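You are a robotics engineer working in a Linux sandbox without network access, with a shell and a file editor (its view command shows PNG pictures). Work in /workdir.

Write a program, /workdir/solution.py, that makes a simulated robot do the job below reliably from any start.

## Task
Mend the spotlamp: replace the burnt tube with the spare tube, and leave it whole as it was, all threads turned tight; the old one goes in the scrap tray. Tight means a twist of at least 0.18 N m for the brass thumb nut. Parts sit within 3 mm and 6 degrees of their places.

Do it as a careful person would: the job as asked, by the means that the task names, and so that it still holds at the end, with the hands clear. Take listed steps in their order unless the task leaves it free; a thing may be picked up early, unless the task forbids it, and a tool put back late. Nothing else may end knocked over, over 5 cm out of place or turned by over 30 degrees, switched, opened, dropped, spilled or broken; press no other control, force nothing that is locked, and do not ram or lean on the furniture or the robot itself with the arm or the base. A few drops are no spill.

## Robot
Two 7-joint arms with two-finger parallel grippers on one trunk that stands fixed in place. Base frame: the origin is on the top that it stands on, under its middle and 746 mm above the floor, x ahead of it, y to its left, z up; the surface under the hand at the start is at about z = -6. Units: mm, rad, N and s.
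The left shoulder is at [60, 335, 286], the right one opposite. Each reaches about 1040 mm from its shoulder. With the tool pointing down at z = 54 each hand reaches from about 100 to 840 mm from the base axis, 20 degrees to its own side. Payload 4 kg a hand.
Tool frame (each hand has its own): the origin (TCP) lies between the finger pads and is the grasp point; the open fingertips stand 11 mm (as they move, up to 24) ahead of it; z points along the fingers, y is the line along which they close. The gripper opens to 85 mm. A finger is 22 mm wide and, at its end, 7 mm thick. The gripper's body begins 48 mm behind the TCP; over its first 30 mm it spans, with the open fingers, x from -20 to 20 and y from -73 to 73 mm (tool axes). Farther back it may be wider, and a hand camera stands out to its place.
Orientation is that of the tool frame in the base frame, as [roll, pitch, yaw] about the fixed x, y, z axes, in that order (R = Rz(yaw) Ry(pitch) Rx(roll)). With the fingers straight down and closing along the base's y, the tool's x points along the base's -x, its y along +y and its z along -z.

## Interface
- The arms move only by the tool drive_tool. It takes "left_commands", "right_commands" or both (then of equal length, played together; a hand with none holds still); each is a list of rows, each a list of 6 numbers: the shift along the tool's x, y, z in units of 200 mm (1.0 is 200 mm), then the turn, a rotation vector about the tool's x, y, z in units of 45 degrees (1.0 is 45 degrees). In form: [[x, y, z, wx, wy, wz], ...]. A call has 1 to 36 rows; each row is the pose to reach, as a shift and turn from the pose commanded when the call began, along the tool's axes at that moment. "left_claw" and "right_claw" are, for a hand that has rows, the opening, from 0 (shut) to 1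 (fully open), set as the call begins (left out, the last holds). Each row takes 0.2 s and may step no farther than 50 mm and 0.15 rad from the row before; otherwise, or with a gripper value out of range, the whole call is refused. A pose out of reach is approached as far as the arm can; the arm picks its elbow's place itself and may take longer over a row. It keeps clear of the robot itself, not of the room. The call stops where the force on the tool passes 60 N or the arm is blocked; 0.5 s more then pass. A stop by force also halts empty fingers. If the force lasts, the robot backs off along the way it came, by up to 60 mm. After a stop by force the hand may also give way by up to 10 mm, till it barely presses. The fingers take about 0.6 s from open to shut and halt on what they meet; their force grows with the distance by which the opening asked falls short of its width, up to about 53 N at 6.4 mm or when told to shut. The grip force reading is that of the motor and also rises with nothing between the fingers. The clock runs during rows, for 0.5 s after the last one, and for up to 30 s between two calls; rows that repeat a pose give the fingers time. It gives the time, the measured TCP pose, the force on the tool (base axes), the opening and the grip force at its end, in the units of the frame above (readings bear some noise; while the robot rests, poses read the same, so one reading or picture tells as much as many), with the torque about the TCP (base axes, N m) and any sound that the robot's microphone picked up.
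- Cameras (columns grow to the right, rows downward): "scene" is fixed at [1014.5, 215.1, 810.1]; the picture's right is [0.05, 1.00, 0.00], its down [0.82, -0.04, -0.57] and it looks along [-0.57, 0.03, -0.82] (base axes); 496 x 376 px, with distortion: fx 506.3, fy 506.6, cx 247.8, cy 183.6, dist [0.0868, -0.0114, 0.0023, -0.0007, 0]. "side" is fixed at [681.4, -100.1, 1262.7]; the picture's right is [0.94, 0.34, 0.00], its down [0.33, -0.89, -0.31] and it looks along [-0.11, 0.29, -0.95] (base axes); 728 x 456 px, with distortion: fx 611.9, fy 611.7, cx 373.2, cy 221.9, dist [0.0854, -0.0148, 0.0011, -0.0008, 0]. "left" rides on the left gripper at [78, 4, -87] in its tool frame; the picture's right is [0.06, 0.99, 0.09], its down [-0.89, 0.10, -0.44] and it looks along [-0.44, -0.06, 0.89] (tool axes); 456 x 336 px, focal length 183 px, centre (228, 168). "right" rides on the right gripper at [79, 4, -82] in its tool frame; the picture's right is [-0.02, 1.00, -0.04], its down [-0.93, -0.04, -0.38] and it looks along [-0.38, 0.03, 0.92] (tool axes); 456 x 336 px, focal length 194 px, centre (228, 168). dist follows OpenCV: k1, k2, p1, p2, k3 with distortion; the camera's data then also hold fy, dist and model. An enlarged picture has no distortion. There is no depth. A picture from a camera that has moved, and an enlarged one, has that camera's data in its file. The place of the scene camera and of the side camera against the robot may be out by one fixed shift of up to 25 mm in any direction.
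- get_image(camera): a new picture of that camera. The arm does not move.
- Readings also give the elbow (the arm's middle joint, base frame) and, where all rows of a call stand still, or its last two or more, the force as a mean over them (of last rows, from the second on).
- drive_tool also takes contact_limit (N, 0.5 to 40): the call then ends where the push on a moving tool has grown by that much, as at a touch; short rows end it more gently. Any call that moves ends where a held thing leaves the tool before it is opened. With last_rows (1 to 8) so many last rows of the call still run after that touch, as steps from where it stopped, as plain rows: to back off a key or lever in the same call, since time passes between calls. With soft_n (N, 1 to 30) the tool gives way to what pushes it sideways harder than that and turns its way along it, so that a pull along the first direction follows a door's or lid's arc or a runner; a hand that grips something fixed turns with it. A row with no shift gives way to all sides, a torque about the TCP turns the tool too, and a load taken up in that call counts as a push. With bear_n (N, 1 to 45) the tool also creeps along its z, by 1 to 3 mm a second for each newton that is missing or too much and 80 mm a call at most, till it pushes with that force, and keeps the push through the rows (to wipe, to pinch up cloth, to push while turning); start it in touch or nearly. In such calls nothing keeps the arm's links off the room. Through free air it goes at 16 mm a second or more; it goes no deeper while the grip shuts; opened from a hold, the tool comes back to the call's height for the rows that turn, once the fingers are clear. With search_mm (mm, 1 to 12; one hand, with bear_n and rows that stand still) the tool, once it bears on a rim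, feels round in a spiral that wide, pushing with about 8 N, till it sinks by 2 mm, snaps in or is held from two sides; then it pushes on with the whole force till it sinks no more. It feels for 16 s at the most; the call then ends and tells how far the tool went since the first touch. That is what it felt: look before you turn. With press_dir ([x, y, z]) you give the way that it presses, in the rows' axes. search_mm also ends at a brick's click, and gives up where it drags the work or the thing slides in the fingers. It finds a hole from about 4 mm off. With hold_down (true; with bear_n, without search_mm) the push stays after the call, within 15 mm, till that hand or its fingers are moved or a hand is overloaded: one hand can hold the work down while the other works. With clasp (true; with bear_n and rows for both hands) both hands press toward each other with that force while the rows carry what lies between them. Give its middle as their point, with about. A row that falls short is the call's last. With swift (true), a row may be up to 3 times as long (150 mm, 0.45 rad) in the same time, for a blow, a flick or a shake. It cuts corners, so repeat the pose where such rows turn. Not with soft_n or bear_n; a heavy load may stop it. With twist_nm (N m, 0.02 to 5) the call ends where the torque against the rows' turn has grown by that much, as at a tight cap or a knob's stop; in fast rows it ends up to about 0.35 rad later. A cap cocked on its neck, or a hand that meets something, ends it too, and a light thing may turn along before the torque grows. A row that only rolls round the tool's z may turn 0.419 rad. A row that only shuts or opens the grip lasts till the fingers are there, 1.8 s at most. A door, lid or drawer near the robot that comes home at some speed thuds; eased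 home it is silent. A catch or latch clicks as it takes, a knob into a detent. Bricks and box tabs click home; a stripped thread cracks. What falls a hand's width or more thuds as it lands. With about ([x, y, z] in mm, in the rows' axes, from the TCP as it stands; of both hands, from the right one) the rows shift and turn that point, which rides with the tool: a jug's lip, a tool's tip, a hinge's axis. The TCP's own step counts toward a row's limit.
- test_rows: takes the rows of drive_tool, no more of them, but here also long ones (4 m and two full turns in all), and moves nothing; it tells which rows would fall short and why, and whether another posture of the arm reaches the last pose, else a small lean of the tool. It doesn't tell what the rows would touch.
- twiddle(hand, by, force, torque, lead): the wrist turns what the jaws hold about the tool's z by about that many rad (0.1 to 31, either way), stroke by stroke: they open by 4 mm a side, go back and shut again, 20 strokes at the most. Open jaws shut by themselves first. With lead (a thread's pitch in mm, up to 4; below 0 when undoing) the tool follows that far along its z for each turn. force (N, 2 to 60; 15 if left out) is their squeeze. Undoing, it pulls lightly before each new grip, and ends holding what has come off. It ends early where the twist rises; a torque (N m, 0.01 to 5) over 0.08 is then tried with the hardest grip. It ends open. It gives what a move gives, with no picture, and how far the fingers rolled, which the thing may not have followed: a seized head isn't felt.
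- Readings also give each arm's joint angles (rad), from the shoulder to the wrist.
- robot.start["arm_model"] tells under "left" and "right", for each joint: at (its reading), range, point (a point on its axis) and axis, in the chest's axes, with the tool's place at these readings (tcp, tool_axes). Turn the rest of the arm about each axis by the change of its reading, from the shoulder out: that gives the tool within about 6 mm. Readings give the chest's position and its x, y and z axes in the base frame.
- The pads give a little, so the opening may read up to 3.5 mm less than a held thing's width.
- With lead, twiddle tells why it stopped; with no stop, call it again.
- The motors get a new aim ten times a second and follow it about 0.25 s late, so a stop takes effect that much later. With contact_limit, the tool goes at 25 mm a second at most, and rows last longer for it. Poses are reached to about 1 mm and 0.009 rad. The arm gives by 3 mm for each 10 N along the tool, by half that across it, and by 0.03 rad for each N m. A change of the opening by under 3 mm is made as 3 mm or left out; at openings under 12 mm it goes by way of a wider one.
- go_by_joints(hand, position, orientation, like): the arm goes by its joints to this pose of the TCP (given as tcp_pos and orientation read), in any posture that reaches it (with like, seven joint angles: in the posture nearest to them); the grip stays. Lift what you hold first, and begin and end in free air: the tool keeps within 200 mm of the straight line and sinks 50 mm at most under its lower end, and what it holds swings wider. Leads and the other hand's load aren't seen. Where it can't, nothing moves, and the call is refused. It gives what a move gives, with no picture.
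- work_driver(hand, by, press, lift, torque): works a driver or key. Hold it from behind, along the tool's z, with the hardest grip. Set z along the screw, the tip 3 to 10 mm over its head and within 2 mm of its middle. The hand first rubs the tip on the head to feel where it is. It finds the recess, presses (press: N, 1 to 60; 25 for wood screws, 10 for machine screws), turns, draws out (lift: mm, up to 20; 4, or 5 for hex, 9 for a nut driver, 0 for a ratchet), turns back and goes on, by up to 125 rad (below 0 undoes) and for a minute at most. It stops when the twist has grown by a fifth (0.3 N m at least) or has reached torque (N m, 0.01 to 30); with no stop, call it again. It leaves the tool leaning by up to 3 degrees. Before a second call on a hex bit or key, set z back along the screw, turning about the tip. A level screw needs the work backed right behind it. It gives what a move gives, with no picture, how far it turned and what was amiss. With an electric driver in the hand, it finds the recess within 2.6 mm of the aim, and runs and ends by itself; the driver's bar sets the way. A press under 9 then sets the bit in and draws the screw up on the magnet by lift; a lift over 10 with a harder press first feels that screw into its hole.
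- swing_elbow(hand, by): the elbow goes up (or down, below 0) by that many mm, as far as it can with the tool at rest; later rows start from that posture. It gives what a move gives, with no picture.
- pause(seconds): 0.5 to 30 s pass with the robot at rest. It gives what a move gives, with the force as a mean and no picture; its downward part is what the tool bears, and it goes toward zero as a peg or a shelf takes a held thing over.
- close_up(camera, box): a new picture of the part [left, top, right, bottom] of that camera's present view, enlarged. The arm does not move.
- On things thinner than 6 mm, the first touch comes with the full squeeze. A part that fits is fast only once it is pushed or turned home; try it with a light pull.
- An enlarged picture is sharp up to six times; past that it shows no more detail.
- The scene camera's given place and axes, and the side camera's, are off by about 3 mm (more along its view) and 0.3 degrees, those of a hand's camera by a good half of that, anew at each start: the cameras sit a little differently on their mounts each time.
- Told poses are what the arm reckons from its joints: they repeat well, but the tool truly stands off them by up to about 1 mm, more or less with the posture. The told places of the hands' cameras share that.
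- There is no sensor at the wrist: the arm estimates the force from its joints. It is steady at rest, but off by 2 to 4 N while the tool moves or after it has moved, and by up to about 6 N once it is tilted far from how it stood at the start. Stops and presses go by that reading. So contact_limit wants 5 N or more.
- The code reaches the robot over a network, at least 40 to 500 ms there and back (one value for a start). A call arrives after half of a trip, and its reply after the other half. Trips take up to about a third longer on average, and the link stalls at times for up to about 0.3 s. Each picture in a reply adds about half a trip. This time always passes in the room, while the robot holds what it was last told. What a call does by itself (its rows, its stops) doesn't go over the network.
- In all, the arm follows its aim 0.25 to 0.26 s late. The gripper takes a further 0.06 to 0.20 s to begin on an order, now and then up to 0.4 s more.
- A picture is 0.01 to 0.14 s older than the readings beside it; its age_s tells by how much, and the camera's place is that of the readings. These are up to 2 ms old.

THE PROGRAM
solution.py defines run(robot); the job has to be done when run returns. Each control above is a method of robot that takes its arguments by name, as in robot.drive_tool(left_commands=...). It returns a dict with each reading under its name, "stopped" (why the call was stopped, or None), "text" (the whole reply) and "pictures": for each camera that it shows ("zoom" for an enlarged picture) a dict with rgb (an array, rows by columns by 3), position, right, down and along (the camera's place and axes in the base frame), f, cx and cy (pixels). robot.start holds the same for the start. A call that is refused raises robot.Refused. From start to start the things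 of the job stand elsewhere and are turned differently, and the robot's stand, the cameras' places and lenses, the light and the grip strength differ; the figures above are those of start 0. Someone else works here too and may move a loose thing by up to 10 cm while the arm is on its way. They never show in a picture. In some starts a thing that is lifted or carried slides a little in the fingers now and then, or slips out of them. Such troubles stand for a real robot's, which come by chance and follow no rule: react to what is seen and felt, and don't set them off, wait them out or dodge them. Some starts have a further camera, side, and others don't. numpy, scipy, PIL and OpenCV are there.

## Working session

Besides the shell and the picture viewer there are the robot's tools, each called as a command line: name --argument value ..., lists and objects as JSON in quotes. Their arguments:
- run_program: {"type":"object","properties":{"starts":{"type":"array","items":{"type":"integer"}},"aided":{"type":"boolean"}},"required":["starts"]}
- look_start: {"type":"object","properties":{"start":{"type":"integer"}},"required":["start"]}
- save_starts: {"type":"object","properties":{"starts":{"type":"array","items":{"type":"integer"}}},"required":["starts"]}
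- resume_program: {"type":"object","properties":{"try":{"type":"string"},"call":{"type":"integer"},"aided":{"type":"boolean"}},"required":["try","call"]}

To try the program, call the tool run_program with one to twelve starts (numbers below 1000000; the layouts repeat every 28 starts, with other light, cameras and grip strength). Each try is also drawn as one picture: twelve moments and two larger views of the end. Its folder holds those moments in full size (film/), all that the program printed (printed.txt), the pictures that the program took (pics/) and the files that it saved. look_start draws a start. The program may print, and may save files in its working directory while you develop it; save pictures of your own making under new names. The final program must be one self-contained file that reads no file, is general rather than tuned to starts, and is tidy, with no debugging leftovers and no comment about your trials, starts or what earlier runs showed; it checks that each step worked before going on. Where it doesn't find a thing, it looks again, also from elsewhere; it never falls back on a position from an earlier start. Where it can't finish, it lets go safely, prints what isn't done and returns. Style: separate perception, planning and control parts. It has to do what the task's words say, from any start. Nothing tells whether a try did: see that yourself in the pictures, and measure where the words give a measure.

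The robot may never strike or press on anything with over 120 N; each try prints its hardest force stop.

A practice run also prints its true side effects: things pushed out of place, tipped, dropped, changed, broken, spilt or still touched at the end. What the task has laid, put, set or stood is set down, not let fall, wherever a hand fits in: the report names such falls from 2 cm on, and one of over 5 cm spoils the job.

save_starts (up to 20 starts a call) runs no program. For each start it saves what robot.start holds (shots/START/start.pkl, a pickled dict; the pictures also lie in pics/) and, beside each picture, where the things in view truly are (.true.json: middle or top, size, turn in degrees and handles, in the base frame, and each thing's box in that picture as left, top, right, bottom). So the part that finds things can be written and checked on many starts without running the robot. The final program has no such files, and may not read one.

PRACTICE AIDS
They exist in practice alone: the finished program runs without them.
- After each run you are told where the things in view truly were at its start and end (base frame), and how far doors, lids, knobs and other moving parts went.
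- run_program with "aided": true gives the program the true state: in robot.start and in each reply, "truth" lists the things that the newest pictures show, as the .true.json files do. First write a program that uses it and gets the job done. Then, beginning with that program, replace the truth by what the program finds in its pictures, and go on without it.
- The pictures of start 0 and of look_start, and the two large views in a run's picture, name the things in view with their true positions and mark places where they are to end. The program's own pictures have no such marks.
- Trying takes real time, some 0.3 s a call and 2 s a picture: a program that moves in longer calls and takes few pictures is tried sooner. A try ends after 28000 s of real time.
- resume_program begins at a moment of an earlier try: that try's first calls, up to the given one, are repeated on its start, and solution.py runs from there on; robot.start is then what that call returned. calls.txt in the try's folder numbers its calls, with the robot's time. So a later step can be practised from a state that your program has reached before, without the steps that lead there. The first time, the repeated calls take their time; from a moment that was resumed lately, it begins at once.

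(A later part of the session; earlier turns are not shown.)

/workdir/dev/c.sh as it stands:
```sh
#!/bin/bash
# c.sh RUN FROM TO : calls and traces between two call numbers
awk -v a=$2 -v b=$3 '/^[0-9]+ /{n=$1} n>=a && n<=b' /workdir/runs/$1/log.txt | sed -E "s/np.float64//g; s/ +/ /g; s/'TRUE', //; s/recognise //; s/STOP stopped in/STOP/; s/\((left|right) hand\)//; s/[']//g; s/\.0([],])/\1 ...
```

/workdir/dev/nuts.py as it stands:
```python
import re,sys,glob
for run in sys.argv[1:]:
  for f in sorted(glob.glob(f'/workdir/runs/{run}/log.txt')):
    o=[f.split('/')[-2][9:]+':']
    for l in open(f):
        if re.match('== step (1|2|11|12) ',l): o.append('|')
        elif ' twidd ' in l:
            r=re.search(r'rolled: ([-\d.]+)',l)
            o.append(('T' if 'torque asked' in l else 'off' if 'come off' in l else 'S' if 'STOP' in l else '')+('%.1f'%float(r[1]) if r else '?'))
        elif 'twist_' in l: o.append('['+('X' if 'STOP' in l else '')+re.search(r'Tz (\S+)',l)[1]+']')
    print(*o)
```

```bash
cd /workdir && cat src/c_shapes.py src/d_find.py
```

```text
# ======================================================================================
# Perception: the lamp's parts. x runs from stud to stud; one scale factor sizes them all.
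# ======================================================================================

STUD_X, STUD_TOP, STUD_RADIUS, HOLE_RADIUS = 86.7, 81., 2.6, 3.5
PLATE_X, BASE_X, BASE_Y, BLOCK_TOP = 96.3, 98., 56., 48.5
SEAT_Y, SEAT_Z = (-32.2, 0., 32.2), 39.5
TUBE_RADIUS, TUBE_HALF, BAND_X = 7.4, 72., 49.2
NUT_RADIUS, NUT_HEIGHT, NUT_SEAT, PITCH = 11.5, 14.9, 69.7, 1.
TRAY_X, TRAY_Y, TRAY_TOP, TRAY_FLOOR = 88.8, 42., 27., 3.5
BOARD_WIDTH, BOARD_HEIGHT = 480., 305.   # the most that a standing leaflet measures


def plate_shape(half_width, window, foot, top):
    shape = Shape()
    shape.walls((-PLATE_X, -half_width, foot), (PLATE_X, half_width, top), crease=True)
    shape.walls((-window[0], -window[1], foot), (*window, top), inward=True, crease=True, foot=top - foot > 8)
    for s in (-1, 1):
        shape.ring((s * STUD_X, 0, top), HOLE_RADIUS)
        shape.solid((s * window[0], -half_width, foot), (s * PLATE_X, half_width, top))
        shape.solid((-PLATE_X, s * window[1], foot), (PLATE_X, s * half_width, top))
    return shape


def screen_shape():
    shape = plate_shape(52, (63.5, 45), 0, 6)
    for low, high in ((52, 56.7), (-56.7, -52)):
        shape.walls((-14.5, low, 0), (14.5, high, 22), foot=False)
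        shape.solid((-14.5, low, 0), (14.5, high, 22))
    return shape


def grille_shape(foot=0.):
    shape = plate_shape(50.4, (65.8, 45), foot, foot + 4.2)
    shape.walls((-26, -3.4, foot + 20.7), (26, 3.4, foot + 27.6))
    shape.solid((-26, -3.4, foot + 20.7), (26, 3.4, foot + 27.6))
    for x in np.linspace(-52.3, 52.3, 8):
        shape.rod((x, -42, foot + 2.4), (x, 42, foot + 2.4), 1., 10)
    return shape


def add_studs(shape, foot):
    for x in (-STUD_X, STUD_X):
        shape.rod((x, 0, foot + 2), (x, 0, STUD_TOP - 2), STUD_RADIUS, 12)
        shape.ring((x, 0, STUD_TOP - 0.8), STUD_RADIUS, other_face=1, crease=False)
        shape.ring((x, 0, STUD_TOP), STUD_RADIUS - 0.75)
    return shape


def tube_shape(rings):
    shape = Shape()
    shape.rod((-54, 0, 0), (54, 0, 0), TUBE_RADIUS, 30)
    for s in (-1, 1):
        for x in rings:
            shape.ring((s * x, 0, 0), TUBE_RADIUS - 0.15, EX, face=1, other_face=1)
        shape.ring((s * 63.8, 0, 0), TUBE_RADIUS - 0.15, EX, face=s * EX, other_face=1, crease=False)
    return shape


def housing_shape():
    shape = Shape()
    for s in (-1, 1):
        low, high = sorted((s * 64.6, s * 92.8))
        shape.walls((low, -46.3, 24), (high, 46.3, BLOCK_TOP), foot=False, crease=True)
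        shape.solid((low, -46.3, 24), (high, 46.3, BLOCK_TOP))
        shape.line((-62, s * 47.7, 24.5), (62, s * 47.7, 24.5))
    shape.walls((-BASE_X, -BASE_Y, 0.8), (BASE_X, BASE_Y, 24.5))
    return add_studs(shape, BLOCK_TOP + 5)


def nut_shape():
    shape = Shape()
    shape.ring((0, 0, NUT_HEIGHT - 0.2), 3., count=48)
    shape.ring((0, 0, NUT_HEIGHT - 0.7), NUT_RADIUS, count=60, other_face=1, crease=False)
    shape.ring((0, 0, 3.8), NUT_RADIUS, count=60, face=-UP, other_face=1, crease=False)
    return shape


def tray_shape():
    shape = Shape()
    for s in (-1, 1):
        shape.line((8 - TRAY_X, s * TRAY_Y, TRAY_TOP), (TRAY_X - 8, s * TRAY_Y, TRAY_TOP))
        for start, end in ((8 - TRAY_Y, TRAY_Y - 9), (9 - TRAY_Y, TRAY_Y - 8)):
            shape.line((s * TRAY_X, start, TRAY_TOP), (s * TRAY_X, end, TRAY_TOP))
    return shape


def colour_masks(rgb, light):
    """Which pixels have each of the colours that matter here; `light` is the table's brightness."""
    hsv = cv2.cvtColor(np.asarray(rgb, np.float32).reshape(-1, 1, 3), cv2.COLOR_RGB2HSV)
    hue, saturation, value = np.moveaxis(hsv.reshape(np.shape(rgb)), -1, 0)
    lit = value > 25
    return {"gold": (hue > 35) & (hue < 66) & (saturation > 0.45) & (value > 45),
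            "red": ((hue > 340) | (hue < 19)) & (saturation > 0.33) & lit,
            "purple": (hue > 235) & (hue < 305) & (saturation > 0.15) & lit,
            "blue": (hue > 208) & (hue < 256) & (saturation > 0.3) & lit,
            "pale": (value > 0.6 * light) & (saturation < 0.35),
            "dark": (value < 0.72 * light) & ((saturation < 0.3) | ~lit)}


def mirrored(xs, ys, z):
    return np.array([(s * x, y, z) for s in (-1, 1) for x in xs for y in ys], float)


@dataclass(eq=False)
class Kind:
    """What a part looks like and how it is held."""
    shape: Shape
    half: tuple                   # half its length and width
    top: float                    # the height of its main edges over its origin
    colour: str
    marks: np.ndarray             # points that have that colour
    pinch: tuple = (0., 0., 0.)   # where the fingertips go
    width: float = 0.             # its width there
    seat: float = 0.              # the height of its origin in the lamp
    rest: float = 0.              # and on the table
    play: tuple = (15, 15, 8, 0.1, 0.1, 0.2)     # how far it may lie off a guess
    slack: tuple = (6, 1, 4, 0.1, 0.15, 0.02)    # how far it may shift in the fingers
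    least: float = 0.72                          # the share of its edges that has to show

    @property
    def round(self):
        return self.half[0] == self.half[1]

    @property
    def tubular(self):
        return self.rest > 0

    def corners(self, start=-1., end=1.):
        """The corners of its top between two shares of its half length."""
        return np.array([(x * self.half[0], y * self.half[1], self.top) for x in (start, end) for y in (-1, 1)])


END_BAR = (70, 76, 82, 90), (-40, -25, -12, 12, 25, 40)
HOUSING = Kind(housing_shape(), (BASE_X, BASE_Y), BLOCK_TOP, "pale", mirrored(*END_BAR, BLOCK_TOP),
               play=LYING, least=0.64)
RETAINER = Kind(plate_shape(52.3, (64.7, 44), 0, 11.2), (PLATE_X, 53), 11.2, "dark", mirrored(*END_BAR, 11.2),
                pinch=(0, 48.15, 1.5), width=8.3, seat=BLOCK_TOP)
SCREEN = Kind(screen_shape(), (PLATE_X, 57), 6, "purple", mirrored(*END_BAR, 6),
              pinch=(0, 54.35, 8.5), width=4.7, seat=59.8)
GRILLE = Kind(grille_shape(), (PLATE_X, 51), 4.2, "dark", mirrored((9, 15, 19, 23), (0,), 26),
              pinch=(0, 0, 11), width=6.8, seat=65.5)
SPARE = Kind(tube_shape((47, 51.4, 56.2)), (TUBE_HALF, 8), 0, "blue", mirrored((48.4, 49.2, 50), (-3, 0, 3), 6.6),
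             pinch=(0, 0, -6), width=2 * TUBE_RADIUS, seat=SEAT_Z, rest=TUBE_RADIUS,
             play=(15, 15, 12, FIXED, 0.15, 0.2), slack=(6, 1, 4, FIXED, 0.15, 0.02))
BURNT = replace(SPARE, shape=tube_shape((25.3, 56.2)), colour="dark", marks=mirrored((32, 40, 48), (-3, 0, 3), 6.6),
                play=(15, 15, 0.5, FIXED, 0.005, 0.2), slack=(6, 1, 0.3, FIXED, 0.01, 0.02))
NUT = Kind(nut_shape(), (NUT_RADIUS, NUT_RADIUS), NUT_HEIGHT, "gold", mirrored((5, 7, 9), (-4, 0, 4), NUT_HEIGHT),
           pinch=(0, 0, 3), width=2 * NUT_RADIUS, seat=NUT_SEAT,
           play=(15, 15, 0.3, FIXED, FIXED, FIXED), slack=(4, 1, 0.3, FIXED, FIXED, FIXED))
TRAY = Kind(tray_shape(), (TRAY_X, TRAY_Y), TRAY_TOP, "red", mirrored((20, 45, 70), (-38, 38), 24),
            play=(15, 15, 3, FIXED, FIXED, 0.2))
SHUT_LAMP = grille_shape(GRILLE.seat)
STUDS = add_studs(Shape(), NUT_SEAT)


# ======================================================================================
# Perception: finding things
# ======================================================================================

def blobs(view, colour, z, sizes):
    """Patches of a colour whose width, were they at height z, lies within `sizes`: their pixels."""
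    mask = colour_masks(view.rgb, view.light)[colour].astype(np.uint8)
    mask = cv2.morphologyEx(mask, cv2.MORPH_CLOSE, np.ones((3, 3), np.uint8))
    count, labels, stats, centres = cv2.connectedComponentsWithStats(mask)
    found = []
    for k in range(1, count):
        point = view.on_plane(centres[k], z)
        width = np.sqrt(stats[k, cv2.CC_STAT_AREA]) / view.pixels_per_mm(point)
        if sizes[0] < width < sizes[1] and norm(point) < 1200:
            found.append(np.argwhere(labels == k)[:, ::-1].astype(float))
    return found


def paired_blobs(view, colour, z, sizes, spans):
    """Level poses midway between two patches of a colour that lie a given span apart."""
    points = [view.on_plane(pixels.mean(0), z) for pixels in blobs(view, colour, z, sizes)]
    return [level((a + b) / 2, bearing(b - a)) for a, b in combinations(points, 2)
            if spans[0] < norm(a - b) < spans[1]]


def distinct(poses, gap):
    """The poses without those that lie within the gap of an earlier one."""
    kept = []
    for pose in poses:
        if all(apart(pose.p, other.p) > gap for other in kept):
            kept.append(pose)
    return kept


def guess_lamps(views):
    """Rough poses of the shut lamp, best first: two brass nuts with purple between, seen by many."""
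    grid = np.array(list(product(np.linspace(-100, 100, 60), np.linspace(-62, 62, 40), [-12.])))
    guesses = []
    for view in views:
        for pose in paired_blobs(view, "gold", 76., (11, 45), (150, 215)):
            purple = colour_masks(view.colours(view.project(pose(grid))), view.light)["purple"].mean()
            guesses.append((pose, 1 + min(10 * purple, 1.), view))

    def votes(pose):
        return sum(max([score * np.exp(-(apart(pose.p, other.p) / 45) ** 2
                                       - (wrap(pose.yaw - other.yaw, np.pi) / 0.2) ** 2)
                        for other, score, seen_by in guesses if seen_by is view], default=0.) for view in views)

    return [pose.shifted(-80 * UP)
            for pose in distinct(sorted((guess[0] for guess in guesses), key=votes, reverse=True), 60)]


class Grid:
    """A square of the base frame's x-y plane, cut into cells; arrays over it are [y, x]."""

    def __init__(self, centre, radius, cell):
        self.cell, self.count = cell, 2 * int(radius / cell)
        self.origin = np.asarray(centre[:2], float) - self.count // 2 * cell

    def points(self, z):
        x, y = np.meshgrid(*(self.origin[:, None] + self.cell * np.arange(self.count)))
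        return np.stack([x, y, np.full_like(x, z)], -1)

    def index(self, points):
        return np.round((np.asarray(points)[..., :2] - self.origin) / self.cell).astype(int)

    def picture(self, view, z):
        """The view as if from straight above, true for height z, and the cells that it covers."""
        points = self.points(z)
        return view.colours(view.project(points)), view.shows(points)


def search_shape(shape, scale, view, foot, top, centre, radius, yaws, count=4, cell=1.6):
    """Level poses near a centre at which the shape's edges best meet those of the picture."""
    z = foot + top * scale
    grid = Grid(centre, radius + 1.15 * scale * shape.radius, cell)
    picture, covered = grid.picture(view, z)
    gradient = np.gradient(np.sqrt(picture + 10), axis=(0, 1))
    field = ((gradient[1] + 1j * gradient[0]) ** 2).sum(2)
    field = ndimage.gaussian_filter(covered * field / (np.abs(field) + 0.06), 0.9)
    spectrum = np.fft.fft2(field)
    best, best_yaw = np.full(field.shape, -1.), np.zeros(field.shape)
    for yaw in yaws:
        pose = level(at_height(centre, foot), yaw)
        points, tangents, _ = shape.outline(pose.inverse()(view.eye) / scale)
        sight = pose(points * scale) - view.eye
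        flat = view.eye + sight * (z - view.eye[2]) / sight[:, 2:] - pose.p
        column, row = np.round(flat[:, :2] / cell).astype(int).T % grid.count
        template = np.zeros(field.shape, complex)
        np.add.at(template, (row, column), -((tangents @ pose.R.T) @ (1, 1j, 0)) ** 2 / len(points))
        score = np.fft.ifft2(spectrum * np.fft.fft2(template).conj()).real
        best_yaw[score > best] = yaw
        best = np.maximum(best, score)
    places = grid.points(foot)
    peaks = (best == ndimage.maximum_filter(best, 7)) & (norm((places - centre)[..., :2], axis=2) <= radius)
    order = np.argsort(-best[peaks])[:count]
    return [level(place, yaw) for place, yaw in zip(places[peaks][order], best_yaw[peaks][order])]


def colour_share(kind, pose, scale, views):
    """The share of the part's coloured points that have its colour in the pictures."""
    marks = pose(kind.marks * scale)
    hits = [colour_masks(view.colours(view.project(marks)), view.light)[kind.colour][view.shows(marks)]
            for view in views]
    return np.concatenate(hits + [[False]]).mean()


def recognise(kind, guess, scale, views, play=None, pivot=(0, 0, 0), least=None, tries=40):
    """The part's pose, if the pictures show such a part about where it is guessed to be."""
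    def best(fits):
        return max(fits, key=lambda f: f.support + f.snugness + 0.3 * colour_share(kind, f.pose, scale, views))

    play, least = play or kind.play, least or kind.least
    fit = best(fit_shape(kind.shape, guess, scale, views, play, reach, pivot) for reach in (1.2, 3., 8.))
    spreads = np.geomspace(0.7, 2.5, tries)[:, None] * np.minimum(play, (4, 2, 5, 1, 1, 0.02))
    for step in spreads * np.random.default_rng(0).uniform(-1, 1, spreads.shape):
        if fit.support > least + 0.18:
            break
        start = guess.turned(guess.R @ step[3:], guess(pivot)).shifted(guess.R @ step[:3])
        fit = best([fit, fit_shape(kind.shape, start, scale, views, play, 6., pivot)])
    share = colour_share(kind, fit.pose, scale, views)
    trace("recognise", kind, guess, fit, share, views)  # DEV
    return fit.pose if fit.support > least and share > 0.3 else None


def guess_places(kind, scale, view, foot, centre, radius):
    """Rough poses, best first, at which a wide picture seems to show such a part lying at this height."""
    z = foot + kind.top * scale
    if kind.round:
        guesses = [level(at_height(view.on_plane(pixels.mean(0), z - 5), foot), 0.)
                   for pixels in blobs(view, "gold", z, (13, 50))]
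    else:
        guesses = search_shape(kind.shape, scale, view, foot, kind.top, centre, radius,
                               np.linspace(0, np.pi, 72, endpoint=False), count=8, cell=2.)
    if kind is SPARE:
        span = 2 * BAND_X * scale
        guesses += [pose.shifted(-5 * UP) for pose in paired_blobs(view, "blue", z + 5, (2, 18), (0.9 * span, 1.2 * span))]
    fits = [fit_shape(kind.shape, guess, scale, [view], kind.play if kind.tubular else LYING, 7.)
            for guess in guesses if apart(guess.p, centre) < radius]
    shares = [colour_share(kind, fit.pose, scale, [view]) for fit in fits]
    rated = [(fit.support + 0.4 * share, fit.pose) for fit, share in zip(fits, shares) if share > 0.2]
    trace("rated", [(round(r, 2), g.p.round()) for r, g in sorted(rated, key=lambda pair: -pair[0])[:3]])  # DEV
    return distinct([pose for rating, pose in sorted(rated, key=lambda pair: -pair[0]) if rating > 0.65], 12)


def fit_shut_lamp(guess, view):
    """The shut lamp's pose and size in one picture from above; the two are not yet told apart well."""
    yaws = guess.yaw + np.arange(-0.2, 0.21, 0.025)
    fits = [fit_shape(SHUT_LAMP, pose, scale, [view], stretch=0.05) for scale in np.arange(0.91, 1.14, 0.03)
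            for pose in search_shape(SHUT_LAMP, scale, view, guess.p[2], NUT_SEAT, guess.p, 50, yaws, 1)]
    return max(fits, key=lambda fit: fit.support, default=Fit(guess, 1.))


def burnt_seat(lamp, scale, views):
    """Which of the lamp's seats holds the tube whose ends are blackened."""
    def brightness(y):
        marks = lamp((BURNT.marks + (0, y, SEAT_Z)) * scale)
        return np.median(np.concatenate([view.colours(view.project(marks))[view.shows(marks)] for view in views]))

    ranked = sorted(SEAT_Y, key=brightness)
    return ranked[0] if brightness(ranked[0]) < 0.7 * brightness(ranked[1]) else None


def bare_table(views, grid, lamp):
    """The cells that show as plain table: even in tone and of the colour that surrounds the lamp."""
    points = grid.points(lamp.p[2])
    local = np.abs(lamp.inverse()(points))
    gap = np.maximum(local[..., 0] - BASE_X, local[..., 1] - BASE_Y)
    layers = []
    for view in views:
        tone = np.log(view.smooth + 12)
        rough = norm(tone - cv2.GaussianBlur(tone, (0, 0), 2.), axis=2)
        tint = cv2.GaussianBlur(tone[..., ::2] - tone[..., 1:2], (0, 0), 1.5)
        pixels = view.project(points).astype(np.float32)
        rough, tint = (cv2.remap(image, pixels, None, cv2.INTER_NEAREST)
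                       for image in (cv2.blur(rough, (3, 3)), tint))
        layers.append((view.shows(points), rough, tint))
    near = [shown & (gap > 20) & (gap < 110) for shown, _, _ in layers]
    grain = np.percentile(np.concatenate([layer[1][cells] for layer, cells in zip(layers, near)]), 20)
    colour = np.median(np.concatenate([tint[cells & (rough < 2 * grain)]
                                       for (_, rough, tint), cells in zip(layers, near)]), 0)
    bare = np.zeros(gap.shape, bool)
    for shown, rough, tint in layers:
        plain = shown & (rough < 0.015 + 2.2 * grain) & (norm(tint - colour, axis=2) < 0.09)
        labels, count = ndimage.label(ndimage.binary_opening(plain, iterations=2))
        if count:
            sizes = ndimage.sum(gap < 300, labels, np.arange(1, count + 1))
            bare |= labels == 1 + sizes.argmax()
    return bare


def tall_things(pairs, table):
    """Points on patterned things that stand high over the table, found by parallax in pairs of views."""
    points = [np.empty((0, 3))]
    for one, two in pairs:
        greys = [cv2.cvtColor(view.rgb, cv2.COLOR_RGB2GRAY) for view in (one, two)]
        corners = cv2.goodFeaturesToTrack(greys[0], 700, 0.01, 5).reshape(-1, 2)
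        expected = two.project(one.on_plane(corners, table + 130)).astype(np.float32)
        tracked, found, _ = cv2.calcOpticalFlowPyrLK(*greys, corners, expected, winSize=(13, 13), maxLevel=2,
                                                     flags=cv2.OPTFLOW_USE_INITIAL_FLOW)
        a, b, base = one.ray(corners), two.ray(tracked), two.eye - one.eye
        across = np.cross(a, b)
        met = one.eye + a * ((np.cross(base, b) * across).sum(1) / ((across ** 2).sum(1) + 1e-9))[:, None]
        alike = [cv2.matchTemplate(*(cv2.getRectSubPix(grey, (13, 13), pixel) for grey, pixel in zip(greys, pixels)),
                                   cv2.TM_CCOEFF_NORMED)[0, 0] > 0.85 for pixels in zip(corners, tracked)]
        points.append(met[(found[:, 0] > 0) & alike & (np.abs(unit(across) @ base) < 1.2)
                          & one.shows(met) & two.shows(met)])
    points = np.concatenate(points)
    points = points[(points[:, 2] > table + 50) & (points[:, 2] < table + 310)]
    return points[KDTree(points).query_ball_point(points, 25, return_length=True) > 4]


def whole_boards(points, cells):
    """Points that fill leaning boards, of which `points` show a part, and the room behind them, over the cells."""
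    chance, filled = np.random.default_rng(0), [points]
    while len(points) > 25:
        a, b, c = points[chance.integers(len(points), size=(3, 400))]
        normals = unit(np.cross(b - a, c - a))
        leaning = np.abs(np.abs(normals[:, 2:]) - 0.5) < 0.3
        on_face = max(leaning & (np.abs(((points - a[:, None]) * normals[:, None]).sum(2)) < 12), key=np.sum)
        face, points = points[on_face], points[~on_face]
        if len(face) < 25:
            break
        centre = face.mean(0)
        normal = np.linalg.svd(face - centre, full_matrices=False)[2][2]
        along = unit(np.cross(UP, normal))
        heights = (centre - cells) @ normal / normal[2]
        first, last = np.percentile(face @ along, (1, 99))
        more = np.clip(BOARD_WIDTH - (last - first), 25, len(face))
        under = (heights < 2 * BOARD_HEIGHT) & (first - more < cells @ along) & (cells @ along < last + more)
        filled += [cells[under & (heights > z)] + z * UP for z in np.arange(15, BOARD_HEIGHT, 15)]
        points = points[np.abs((points - centre) @ normal) > 40]
    return np.concatenate(filled)
```

```bash
cd /workdir && for s in 19 26 8; do echo "--- $s"; n=$(grep "twist_" runs/023_start$s/log.txt | head -1 | cut -d' ' -f1); m=$(grep "twist_" runs/023_start$s/log.txt | head -5 | tail -1 | cut -d' ' -f1); W=200 dev/c.sh 023_start$s $((n-6)) $((m+1)) | sed 's/j1 .* e[0-9]*//; s/the torque grew by the amount asked//'; done
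```

```text
--- 19
90 drive l 2 t 171.5 [719.8 92.4 99.2] h-45.1 [-0.3 0.5] F [-0.2 1.3 -0.4] Tz -0.05 w 35.9 g 0.3 j 0.361 j1 -0.1 
91 twidd l 0 {by: -17 force: 50 torque: 0.15 lead: -1.0} t 233.8 [719.7 91.7 100.5] h135.2 [-0.1 -1.1] F [0.6 -0.6 -0.7] Tz 0.0 w 35.9 g 0.3 j -2.627 j1 0.1 [rolled: -12.566]
92 drive l 2 t 234.8 [719.8 91.8 100.2] h135.2 [ 0.1 -0.6] F [-1 -0.2 0.1] Tz -0.06 w 35.9 g 0.5 j -2.63 j1 0.1 
93 twidd l 0 {by: -17 force: 50 torque: 0.15 lead: -1.0} t 291.0 [719.3 92.2 101] h-25.9 [ 0. -0.5] F [0.5 -1.3 -1] Tz -0.2 w 35.6 g 0.0 j 0.086 j1 -0.0 STOP TORQUE [rolled: -6.475]
94 drive l 7 t 293.0 [719.5 92.1 100.8] h-60.3 [ 0.1 -0.2] F [0.3 0.4 0.9] Tz -0.08 w 35.9 g 0.1 j 0.665 j1 -0.0 
95 drive l 3 {left_c: 0.0} t 294.8 [718.6 91.4 101.1] h-60.5 [-0. 0.] F [-4.3 -1.4 1] Tz -0.17 w 24.3 g 95.7 j 0.667 j1 -0.0 
96 drive l 10 {twist_: 0.15} t 297.4 [717.1 91.3 100.8] h-134.8 [-0. 0.1] F [-6.1 0.4 1.1] Tz -0.07 w 24.3 g 95.5 j 1.918 j1 -0.1 
97 drive l 10 {twist_: 0.15} t 299.6 [718.3 90.9 100.6] h-99.7 [-0.2 0.1] F [0.9 1.6 1.5] Tz -0.2 w 24.3 g 95.9 j 1.328 j1 -0.1 STOP row 7 :  
98 drive l 3 {left_c: 0.4} t 301.1 [718.3 90.9 100.5] h-99.7 [-0.2 0.1] F [1.5 1.2 1.2] Tz -0.18 w 34.8 g 0.1 j 1.328 j1 -0.1 
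99 drive l 8 t 303.3 [718.3 90.8 100.7] h-60.8 [-0.2 -0. ] F [0.7 -0.1 -0.1] Tz -0.1 w 34.8 g 0.1 j 0.677 j1 -0.0 
100 drive l 3 {left_c: 0.0} t 304.9 [719.5 91.6 101.2] h-60.8 [-0.1 -0.1] F [3.4 0.4 -0.4] Tz -0.23 w 24.8 g 95.8 j 0.677 j1 -0.0 
101 drive l 15 {twist_: 0.15} t 309.3 [717.5 92.8 100.8] h-175.2 [-0. 0.2] F [-2.5 2.4 2.1] Tz -0.23 w 24.8 g 95.0 j 2.604 j1 -0.1 
102 drive l 15 {twist_: 0.15} t 313.3 [719.8 91.3 100.9] h-60.7 [-0.1 -0. ] F [4.4 0 -1] Tz -0.25 w 24.8 g 95.7 j 0.679 j1 -0.0 
103 drive l 22 {twist_: 0.15} t 318.7 [718.4 93.6 101.1] h111.2 [0.4 0.1] F [-1.2 3.8 0.1] Tz -0.24 w 24.8 g 95.7 j -2.21 j1 0.1 
104 drive l 3 {contac: 10} t 319.9 [717.9 90.9 115.4] h111.2 [-0.3 -0.1] F [0.3 -1.2 -0.1] Tz -0.21 w 24.8 g 95.1 j -2.211 j1 0.1 
 * #10 GRILLE [649.34 35.83 68.35] yaw 39.1 tilt 3.1 d [ 1. -3.75 1.83] sup 0.67 col 0.00 ([649 34 81] 40 0 66.0)
--- 26
88 drive l 2 t 416.6 [556 181.1 100.4] h-171.5 [ 0.1 -0.1] F [0.9 0 -0.3] Tz -0.12 w 36.0 g 0.1 j -2.99 j1 0.5 
89 twidd l 0 {by: -17 force: 50 torque: 0.15 lead: -1.0} t 488.3 [556.3 181.1 102.9] h178.5 [-0.5 0. ] F [-0.1 -0.8 -0.6] Tz -0.18 w 36.0 g 0.2 j -2.862 j1 0.5 [rolled: -12.392]
90 drive l 2 t 489.4 [556.4 180.9 103] h178.5 [-0. 0.1] F [0.1 -0.6 -0.5] Tz -0.09 w 36.0 g 0.0 j -2.871 j1 0.5 
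91 twidd l 0 {by: -17 force: 50 torque: 0.15 lead: -1.0} t 547.5 [556.1 181 103.1] h16.5 [-0.2 -0.1] F [1.4 -1.6 0.3] Tz 0.05 w 36.4 g 0.1 j -0.461 j1 0.1 STOP TORQUE [rolled: -6.475]
92 drive l 12 t 550.6 [556.3 181.6 103.4] h-57.5 [-0.1 -0.2] F [0.7 -2.8 0.2] Tz -0.12 w 36.4 g 0.0 j 0.595 j1 -0.1 
93 drive l 3 {left_c: 0.0} t 552.3 [555.8 181.6 103.8] h-57.6 [-0.2 -0.1] F [-0.9 -3.2 1.1] Tz -0.21 w 24.8 g 80.8 j 0.597 j1 -0.1 
94 drive l 10 {twist_: 0.15} t 554.1 [555.9 181.6 103.8] h-77.6 [-0.2 -0.1] F [0.3 -2.4 0.3] Tz -0.29 w 24.8 g 80.6 j 0.885 j1 -0.2 STOP row 4 :  
95 drive l 10 {twist_: 0.15} t 556.8 [555.9 181.6 103.9] h-3.2 [-0.4 -0.1] F [-1 -1.6 0.6] Tz -0.28 w 24.8 g 81.1 j -0.183 j1 0.0 
96 drive l 22 {twist_: 0.15} t 561.9 [555.7 181.2 103.9] h168.8 [-0.1 -0.2] F [0.2 -0.5 -0.1] Tz 0.0 w 24.8 g 80.9 j -2.698 j1 0.5 
97 drive l 2 {contac: 10} t 563.0 [555.8 181.1 114.4] h168.7 [-0.2 -0.2] F [0.1 -1.7 -1.2] Tz -0.15 w 24.8 g 80.5 j -2.705 j1 0.5 
 * #11 GRILLE [603.44 259.93 63.87] yaw 59.2 tilt 0.9 d [ 0.45 -0.96 -1.14] sup 0.91 col 0.00 ([603 260 80] 59 0 65.0)
--- 8
89 drive r 2 t 418.9 [541.3 -165.2 98.6] h-134.7 [ 0.1 -0. ] F [-2.1 -0.8 -1.1] Tz 0.0 w 38.0 g 0.2 j 2.971 j1 0.1 
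90 twidd r 0 {by: -17 force: 50 torque: 0.15 lead: -1.0} t 491.4 [540.9 -164.5 100] h-134.3 [-0.5 0.2] F [-2.8 -1.6 0.3] Tz 0.0 w 36.0 g 0.0 j 2.972 j1 0.2 [rolled: -12.566]
91 drive r 2 t 492.4 [540.8 -164.6 100] h-134.3 [-0. 0.1] F [-2.5 -0.9 -0.4] Tz -0.02 w 36.0 g 0.1 j 2.976 j1 0.2 
92 twidd r 0 {by: -17 force: 50 torque: 0.15 lead: -1.0} t 515.4 [541.8 -164.7 100.2] h50.5 [ 0.1 -0.2] F [-0.5 0.3 -0.5] Tz -0.04 w 36.0 g 0.0 j 0.421 j1 0.5 STOP TORQUE [rolled: -0.035]
93 drive r 12 t 518.3 [541.5 -164.4 100.7] h-20.2 [-0.2 0.1] F [-2.1 -2 1.1] Tz 0.02 w 36.0 g 0.0 j -0.592 j1 0.8 
94 drive r 3 {right_: 0.0} t 519.9 [541.3 -165.4 100.8] h-20.4 [-0.2 0.1] F [-3.4 -4.2 -0.4] Tz -0.14 w 24.9 g 80.8 j -0.595 j1 0.8 
95 drive r 10 {twist_: 0.15} t 523.2 [541.2 -165.4 100.6] h-95.0 [-0.1 0.1] F [-1.9 -3.7 1.3] Tz -0.09 w 24.9 g 81.0 j -1.663 j1 1.0 
96 drive r 10 {twist_: 0.15} t 525.8 [541.3 -165 100.7] h-20.4 [-0.2 0.1] F [-2.9 -4.4 -0.6] Tz -0.09 w 24.9 g 80.8 j -0.597 j1 0.8 
97 drive r 22 {twist_: 0.15} t 530.7 [541.2 -165 100.6] h151.4 [-0.1 0.2] F [-2.7 -0.4 0.1] Tz -0.06 w 24.9 g 80.9 j 1.866 j1 0.3 
98 drive r 3 {contac: 10} t 531.9 [541.7 -164.2 114.2] h151.5 [-0.1 0. ] F [-2.1 -0.7 -1.6] Tz -0.1 w 24.9 g 80.6 j 1.878 j1 0.3 
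 * #11 GRILLE [574.72 -78.92 64.07] yaw 69.1 tilt 0.5 d [ 0.84 -0.15 -1. ] sup 0.81 col 0.92 ([574 -79 80] 69 0 65.0)
```

```bash
cd /workdir && python3 dev/nuts.py '02[012]_*' | cut -c1-130 | grep "T-"; grep -h "twidd" runs/023_start27/log.txt | head -3 | cut -c1-260;  grep -h "twidd" runs/023_start27/log.txt | sed -n 3p | cut -c170-500; cat src/b_vision.py
```

```text
19: | | -12.0 -12.7 T-3.3 | 1.2 T-4.0 | 1.2 off-4.0 | -12.2 -12.6 off-3.1 | | 15.0 12.7 T8.9 T0.0 | 15.0 13.1 T8.3 T0.2
20: | -12.7 -12.6 -12.6 T-0.0 | 1.2 off-4.5 | -13.3 -12.6 off-12.6 | 15.0 14.0 T7.0 T0.0 | 15.0 14.1 T7.0 T0.0
26: | -12.7 -12.6 T-6.5 | 1.2 off-4.5 | -12.9 -12.6 -12.6 T-3.3 | 1.2 T-5.0 | 1.2 off-4.7
63 twidd l 0 {'by': -9.0, 'force': 50.0, 'torque': 0.6, 'lead': -1.0} t 128.5 [591.9, 180.1, 90.5] h139.2 [0.3 0.2] F [-0.3, -0.8, -0.5] Tz -0.01 w 34.8 g 0.1 j -2.166 j1 0.5  ['fingers rolled: -9.006']
65 twidd l 0 {'by': -17.0, 'force': 50.0, 'torque': 0.15, 'lead': -1.0} t 200.9 [592.3, 180.6, 92.2] h179.1 [-0.5  0.1] F [0.7, -0.1, -0.3] Tz -0.1 w 34.8 g 0.2 j -2.869 j1 0.4  ['fingers rolled: -13.265']
67 twidd l 0 {'by': -17.0, 'force': 50.0, 'torque': 0.15, 'lead': -1.0} t 237.7 [591.5, 180.1, 98.1] h179.4 [-0.  -0.4] F [0.6, -0.1, -0.7] Tz -0.09 w 23.3 g 81.2 j -2.902 j1 0.4 STOP it has come off its thread and is still held ['fingers rolled: -6.283']
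02 j1 0.4 STOP it has come off its thread and is still held ['fingers rolled: -6.283']
# ======================================================================================
# Perception: cameras and the fitting of edge models
# ======================================================================================

def blocked(points, eye, boxes):
    """Which points an axis-aligned box hides from the eye."""
    hidden = np.zeros(len(points), bool)
    way = eye - points
    way = np.where(np.abs(way) < 1e-6, 1e-6, way)
    for low, high in boxes:
        a, b = (low - points) / way, (high - points) / way
        enter, leave = np.minimum(a, b).max(1), np.maximum(a, b).min(1)
        hidden |= (enter < leave) & (leave > 0) & (enter < 1)
    return hidden


def hand_boxes(opening):
    """Fingers, links and body of the gripper in the tool frame, a little oversize outward."""
    half, tip = opening / 2, tip_ahead(opening)
    boxes = [(vec(-40, -45, -150), vec(24, 45, -47))]
    for inner, outer, width, front, back in ((half - 0.4, half + 10, 13, tip + 2, -30),
                                             (half, half + 19, 11, tip - 3, -30),
                                             (half, half + 30, 19, tip - 28, -40),
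                                             (min(half, 8), half + 48, 22, tip - 42, -90)):
        boxes.append((vec(-width, inner, back), vec(width, outer, front)))
        boxes.append((vec(-width, -outer, back), vec(width, -inner, front)))
    return boxes


class View:
    """A picture with its camera. `mount` is the camera's error: a shift and a turn in its axes."""

    def __init__(self, picture, mount=None, tool=None, opening=85., light=None):
        self.rgb = np.asarray(picture["rgb"])
        self.size = vec(*self.rgb.shape[1::-1])
        self.told_eye = np.array(picture["position"], float)
        axes = np.column_stack([picture["right"], picture["down"], picture["along"]])
        self.told_axes = Rotation.from_matrix(axes).as_matrix()
        self.focal = vec(picture["f"], picture.get("fy", picture["f"]))
        self.centre = vec(picture["cx"], picture["cy"]) - 0.5
        dist = picture.get("dist")
        self.radial = (0., 0.) if dist is None else tuple(dist[:2])
        self.tool, self.opening = tool, opening  # DEV
        self.covers = [] if tool is None else [(tool, hand_boxes(opening))]   # what is in the way: (frame, boxes)
        self.smooth = cv2.GaussianBlur(self.rgb.astype(np.float32), (0, 0), 0.7)
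        self.light = light or np.percentile(self.smooth.max(2), 70)
        self.remount(np.zeros(6) if mount is None else mount)

    def remount(self, mount):
        self.mount = mount
        self.eye = self.told_eye + self.told_axes @ mount[:3]
        self.axes = self.told_axes @ turn(mount[3:])

    def _bulge(self, xy):
        r2 = np.minimum((xy ** 2).sum(-1, keepdims=True), 2.)
        return 1 + self.radial[0] * r2 + self.radial[1] * r2 ** 2

    def project(self, points):
        local = (np.asarray(points, float) - self.eye) @ self.axes
        xy = local[..., :2] / np.maximum(local[..., 2:], 1e-3)
        return xy * self._bulge(xy) * self.focal + self.centre

    def ray(self, pixel):
        xy = seen = (np.asarray(pixel, float) - self.centre) / self.focal
        for _ in range(4):
            xy = seen / self._bulge(xy)
        return unit(np.concatenate([xy, np.ones_like(xy[..., :1])], -1) @ self.axes.T)

    def on_plane(self, pixel, z):
        ray = self.ray(pixel)
        return self.eye + ray * (z - self.eye[2]) / np.minimum(ray[..., 2:], -1e-3)

    def pixels_per_mm(self, points):
        return self.focal[0] / np.maximum((points - self.eye) @ self.axes[:, 2], 1.)

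    def shows(self, points, border=3):
        pixels = self.project(points)
        shown = ((pixels > border) & (pixels < self.size - 1 - border)).all(-1)
        for frame, boxes in self.covers:
            local = frame.inverse()
            shown[shown] = ~blocked(local(points[shown]), local(self.eye), boxes)
        return shown

    def box_round(self, points, margin):
        """The part of the picture, of its own proportions, that holds the points and a margin in mm."""
        points = np.atleast_2d(points)
        pixels = np.clip(self.project(points), 0, self.size)
        extent = np.ptp(pixels, axis=0) + 2 * margin * self.pixels_per_mm(points).max()
        half = self.size / 2 * np.clip((extent / self.size).max(), 1 / 6, 0.95)
        middle = np.clip((pixels.min(0) + pixels.max(0)) / 2, half, self.size - half)
        return [int(round(x)) for x in (*(middle - half), *(middle + half))]

    def colours(self, pixels):
        flat = np.clip(pixels.reshape(-1, 2), -1e4, 1e4).astype(np.float32)
        grid = np.resize(flat, (len(flat) // 512 + 1, 512, 2))
        values = cv2.remap(self.smooth, grid, None, cv2.INTER_LINEAR, borderMode=cv2.BORDER_REPLICATE)
        return values.reshape(-1, 3)[:len(flat)].reshape(pixels.shape[:-1] + (3,))


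class Shape:
    """The edges of a part in its own frame, at nominal size."""

    def __init__(self):
        self.edges, self.rods, self.solids = [], [], []

    def _add(self, points, tangents, face, other_face, crease):
        rows = np.broadcast_arrays(points, tangents, face, other_face, float(crease))
        self.edges.append(np.stack(rows, 1))

    def line(self, a, b, face=UP, other_face=UP, crease=True):
        """An edge between two faces; unless a crease, it counts only where it is the outline."""
        a, b = vec(*a), vec(*b)
        count = max(2, int(norm(b - a) / 2.5))
        shares = (np.arange(count)[:, None] + 1) / (count + 1)
        self._add(a + shares * (b - a), unit(b - a), face, other_face, crease)

    def walls(self, low, high, inward=False, foot=True, crease=False):
        """The edges of an upright box or, inward, of a window."""
        corners = [(low[0], low[1]), (high[0], low[1]), (high[0], high[1]), (low[0], high[1])]
        for a, b, out in zip(corners, corners[1:] + corners[:1], (-EY, EX, EY, -EX)):
            out = -out if inward else out
            self.line((*a, high[2]), (*b, high[2]), UP, out, crease)
            if foot:
                self.line((*a, low[2]), (*b, low[2]), -UP, out, False)

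    def ring(self, centre, radius, axis=UP, count=24, face=None, other_face=None, crease=True):
        """A round edge; a face given as +1 or -1 is the wall that looks outward or inward."""
        angles = np.arange(count)[:, None] * 2 * np.pi / count
        out = np.cos(angles) * EY + np.sin(angles) * np.cross(axis, EY)
        faces = [axis if f is None else out * f if np.isscalar(f) else f for f in (face, other_face)]
        self._add(vec(*centre) + radius * out, np.cross(axis, out), *faces, crease)

    def rod(self, a, b, radius, count):
        self.rods.append((np.linspace(a, b, count), unit(vec(*b) - vec(*a)), radius))

    def solid(self, a, b):
        self.solids.append((np.minimum(a, b) + 0.2, np.maximum(a, b) - 0.2))

    @property
    def radius(self):
        return norm(np.concatenate(self.edges)[:, 0, :2], axis=1).max()

    def outline(self, eye):
        """Points on the edges that show from the eye, their tangents and their edges' numbers."""
        points, tangents, face, other, crease = np.concatenate(self.edges).transpose(1, 0, 2)
        numbers = np.repeat(np.arange(len(self.edges)), [len(edge) for edge in self.edges])
        sight = unit(eye - points)
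        one, two = (sight * face).sum(1), (sight * other).sum(1)
        shown = np.where(crease[:, 0] > 0, np.maximum(one, two) > 0.3, one * two < 0)
        found = [(points[shown], tangents[shown], numbers[shown])]
        for number, (core, along, radius) in enumerate(self.rods, len(self.edges)):
            aside = radius * unit(np.cross(along, eye - core))
            for edge in (core + aside, core - aside):
                found.append((edge, np.broadcast_to(along, core.shape), np.full(len(core), number)))
        points, tangents, numbers = (np.concatenate(column) for column in zip(*found))
        free = ~blocked(points, eye, self.solids)
        return points[free], tangents[free], numbers[free]


@dataclass
class Matches:
    """Model points of one view and the picture's edges that were found for them."""
    view: View
    local: np.ndarray
    normals: np.ndarray
    targets: np.ndarray
    weights: np.ndarray
    numbers: np.ndarray


def match_edges(shape, pose, scale, view, reach):
    """Seek the picture's edge across each model edge, up to `reach` mm to either side."""
    local, tangents, numbers = shape.outline(pose.inverse()(view.eye) / scale)
    shown = view.shows(pose(local * scale))
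    if shown.sum() < 4:
        return None
    local, tangents, numbers = local[shown], tangents[shown], numbers[shown]
    points = pose(local * scale)
    pixels = view.project(points)
    along = unit(view.project(points + 0.1 * tangents @ pose.R.T) - pixels)
    normals = along[:, ::-1] * (1, -1)
    span = np.clip(reach * view.pixels_per_mm(points), 1.5, 40)[:, None]
    steps = np.arange(-np.ceil(span.max()) - 1, np.ceil(span.max()) + 1.1, 0.5)
    lines = pixels[:, None] + steps[:, None] * normals[:, None]
    profile = np.mean([view.colours(lines + k * along[:, None]) for k in (-1.5, 0, 1.5)], 0)
    change = profile[:, 2:] - profile[:, :-2]
    grey = change.mean(2, keepdims=True)
    strength = np.hypot(grey[..., 0], 1.2 * norm(change - grey, axis=2))
    strength *= np.sqrt(150 / (profile[:, 1:-1].mean(2) + 30))
    before, here, after, steps = strength[:, :-2], strength[:, 1:-1], strength[:, 2:], steps[2:-2]
    peaks = (here >= before) & (here > after) & (np.abs(steps) <= span)
    best = (peaks * np.sqrt(here) * np.exp(-0.7 * (steps / span) ** 2)).argmax(1)
    pick = np.arange(len(best)), best
    bend = np.maximum(2 * here[pick] - before[pick] - after[pick], 1e-6)
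    offsets = steps[best] + np.clip(0.25 * (after[pick] - before[pick]) / bend, -0.25, 0.25)
    weights = peaks[pick] * np.clip((here[pick] - 2.5) / 6, 0, 1)
    return Matches(view, local, normals, pixels + offsets[:, None] * normals, weights, numbers)


def misses(found, pose, scale):
    """The matched points, how far (mm) each lies off its edge, and the way in which that grows."""
    view = found.view
    points = pose(found.local * scale)
    pixels = view.project(points)
    xy = (pixels - view.centre) / view.focal
    slope = np.column_stack([found.normals, -(found.normals * xy).sum(1)]) @ view.axes.T
    return points, ((pixels - found.targets) * found.normals).sum(1) / view.pixels_per_mm(points), slope


@dataclass
class Fit:
    pose: Pose
    scale: float
    support: float = 0.    # the share of the model's visible edges that the pictures bear out
    snugness: float = 0.   # and the share that they bear out very closely


FIXED = 1e-4
LYING = (15, 15, 0.3, FIXED, FIXED, 0.2)


def fit_shape(shape, pose, scale, views, play=LYING, reach=4., pivot=(0, 0, 0), stretch=1e-6, mount_play=None):
    """Move a shape until its edges lie on those of the pictures.

    `play` is how far it may be off along and about its own axes (through `pivot`), `stretch` how
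    far its scale may. With `mount_play` the views' common camera error is solved for as well.
    """
    spread = np.r_[play, stretch, np.full(6, 1e-7) if mount_play is None else mount_play]
    gone = np.zeros(13)
    if mount_play is not None:
        gone[7:] = views[0].mount
    for width in np.r_[np.geomspace(reach, 0.8, 5), 0.8]:
        found = [match_edges(shape, pose, scale, view, width) for view in views]
        found = [f for f in found if f is not None]
        if not found:
            return Fit(pose, scale)
        for softness in (0.6 * width, 0.35 * width, 0.25 * width):
            hinge, rows, errors = pose(pivot), [], []
            for f in found:
                points, error, slope = misses(f, pose, scale)
                errors.append(error)
                rows.append(np.column_stack([
                    slope @ pose.R, np.cross(points - hinge, slope) @ pose.R, (slope @ pose.R * f.local).sum(1),
                    -slope @ f.view.axes, -np.cross(points - f.view.eye, slope) @ f.view.axes]))
            rows, errors = np.concatenate(rows) * spread, np.concatenate(errors)
            sure = np.concatenate([f.weights for f in found])
            weights = sure / (1 + (errors / softness) ** 2) / max(0.5, softness) ** 2
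            step = -spread * np.linalg.solve(rows.T @ (rows * weights[:, None]) + np.eye(13),
                                             rows.T @ (weights * errors) + gone / spread)
            gone += step
            pose = pose.turned(pose.R @ step[3:6], hinge).shifted(pose.R @ step[:3])
            scale += step[6]
            if mount_play is not None:
                for view in views:
                    view.remount(gone[7:].copy())
    return Fit(pose, scale, np.mean((sure > 0.15) & (np.abs(errors) < 0.6)),
               np.mean(sure * np.exp(-(errors / 0.25) ** 2)))
```

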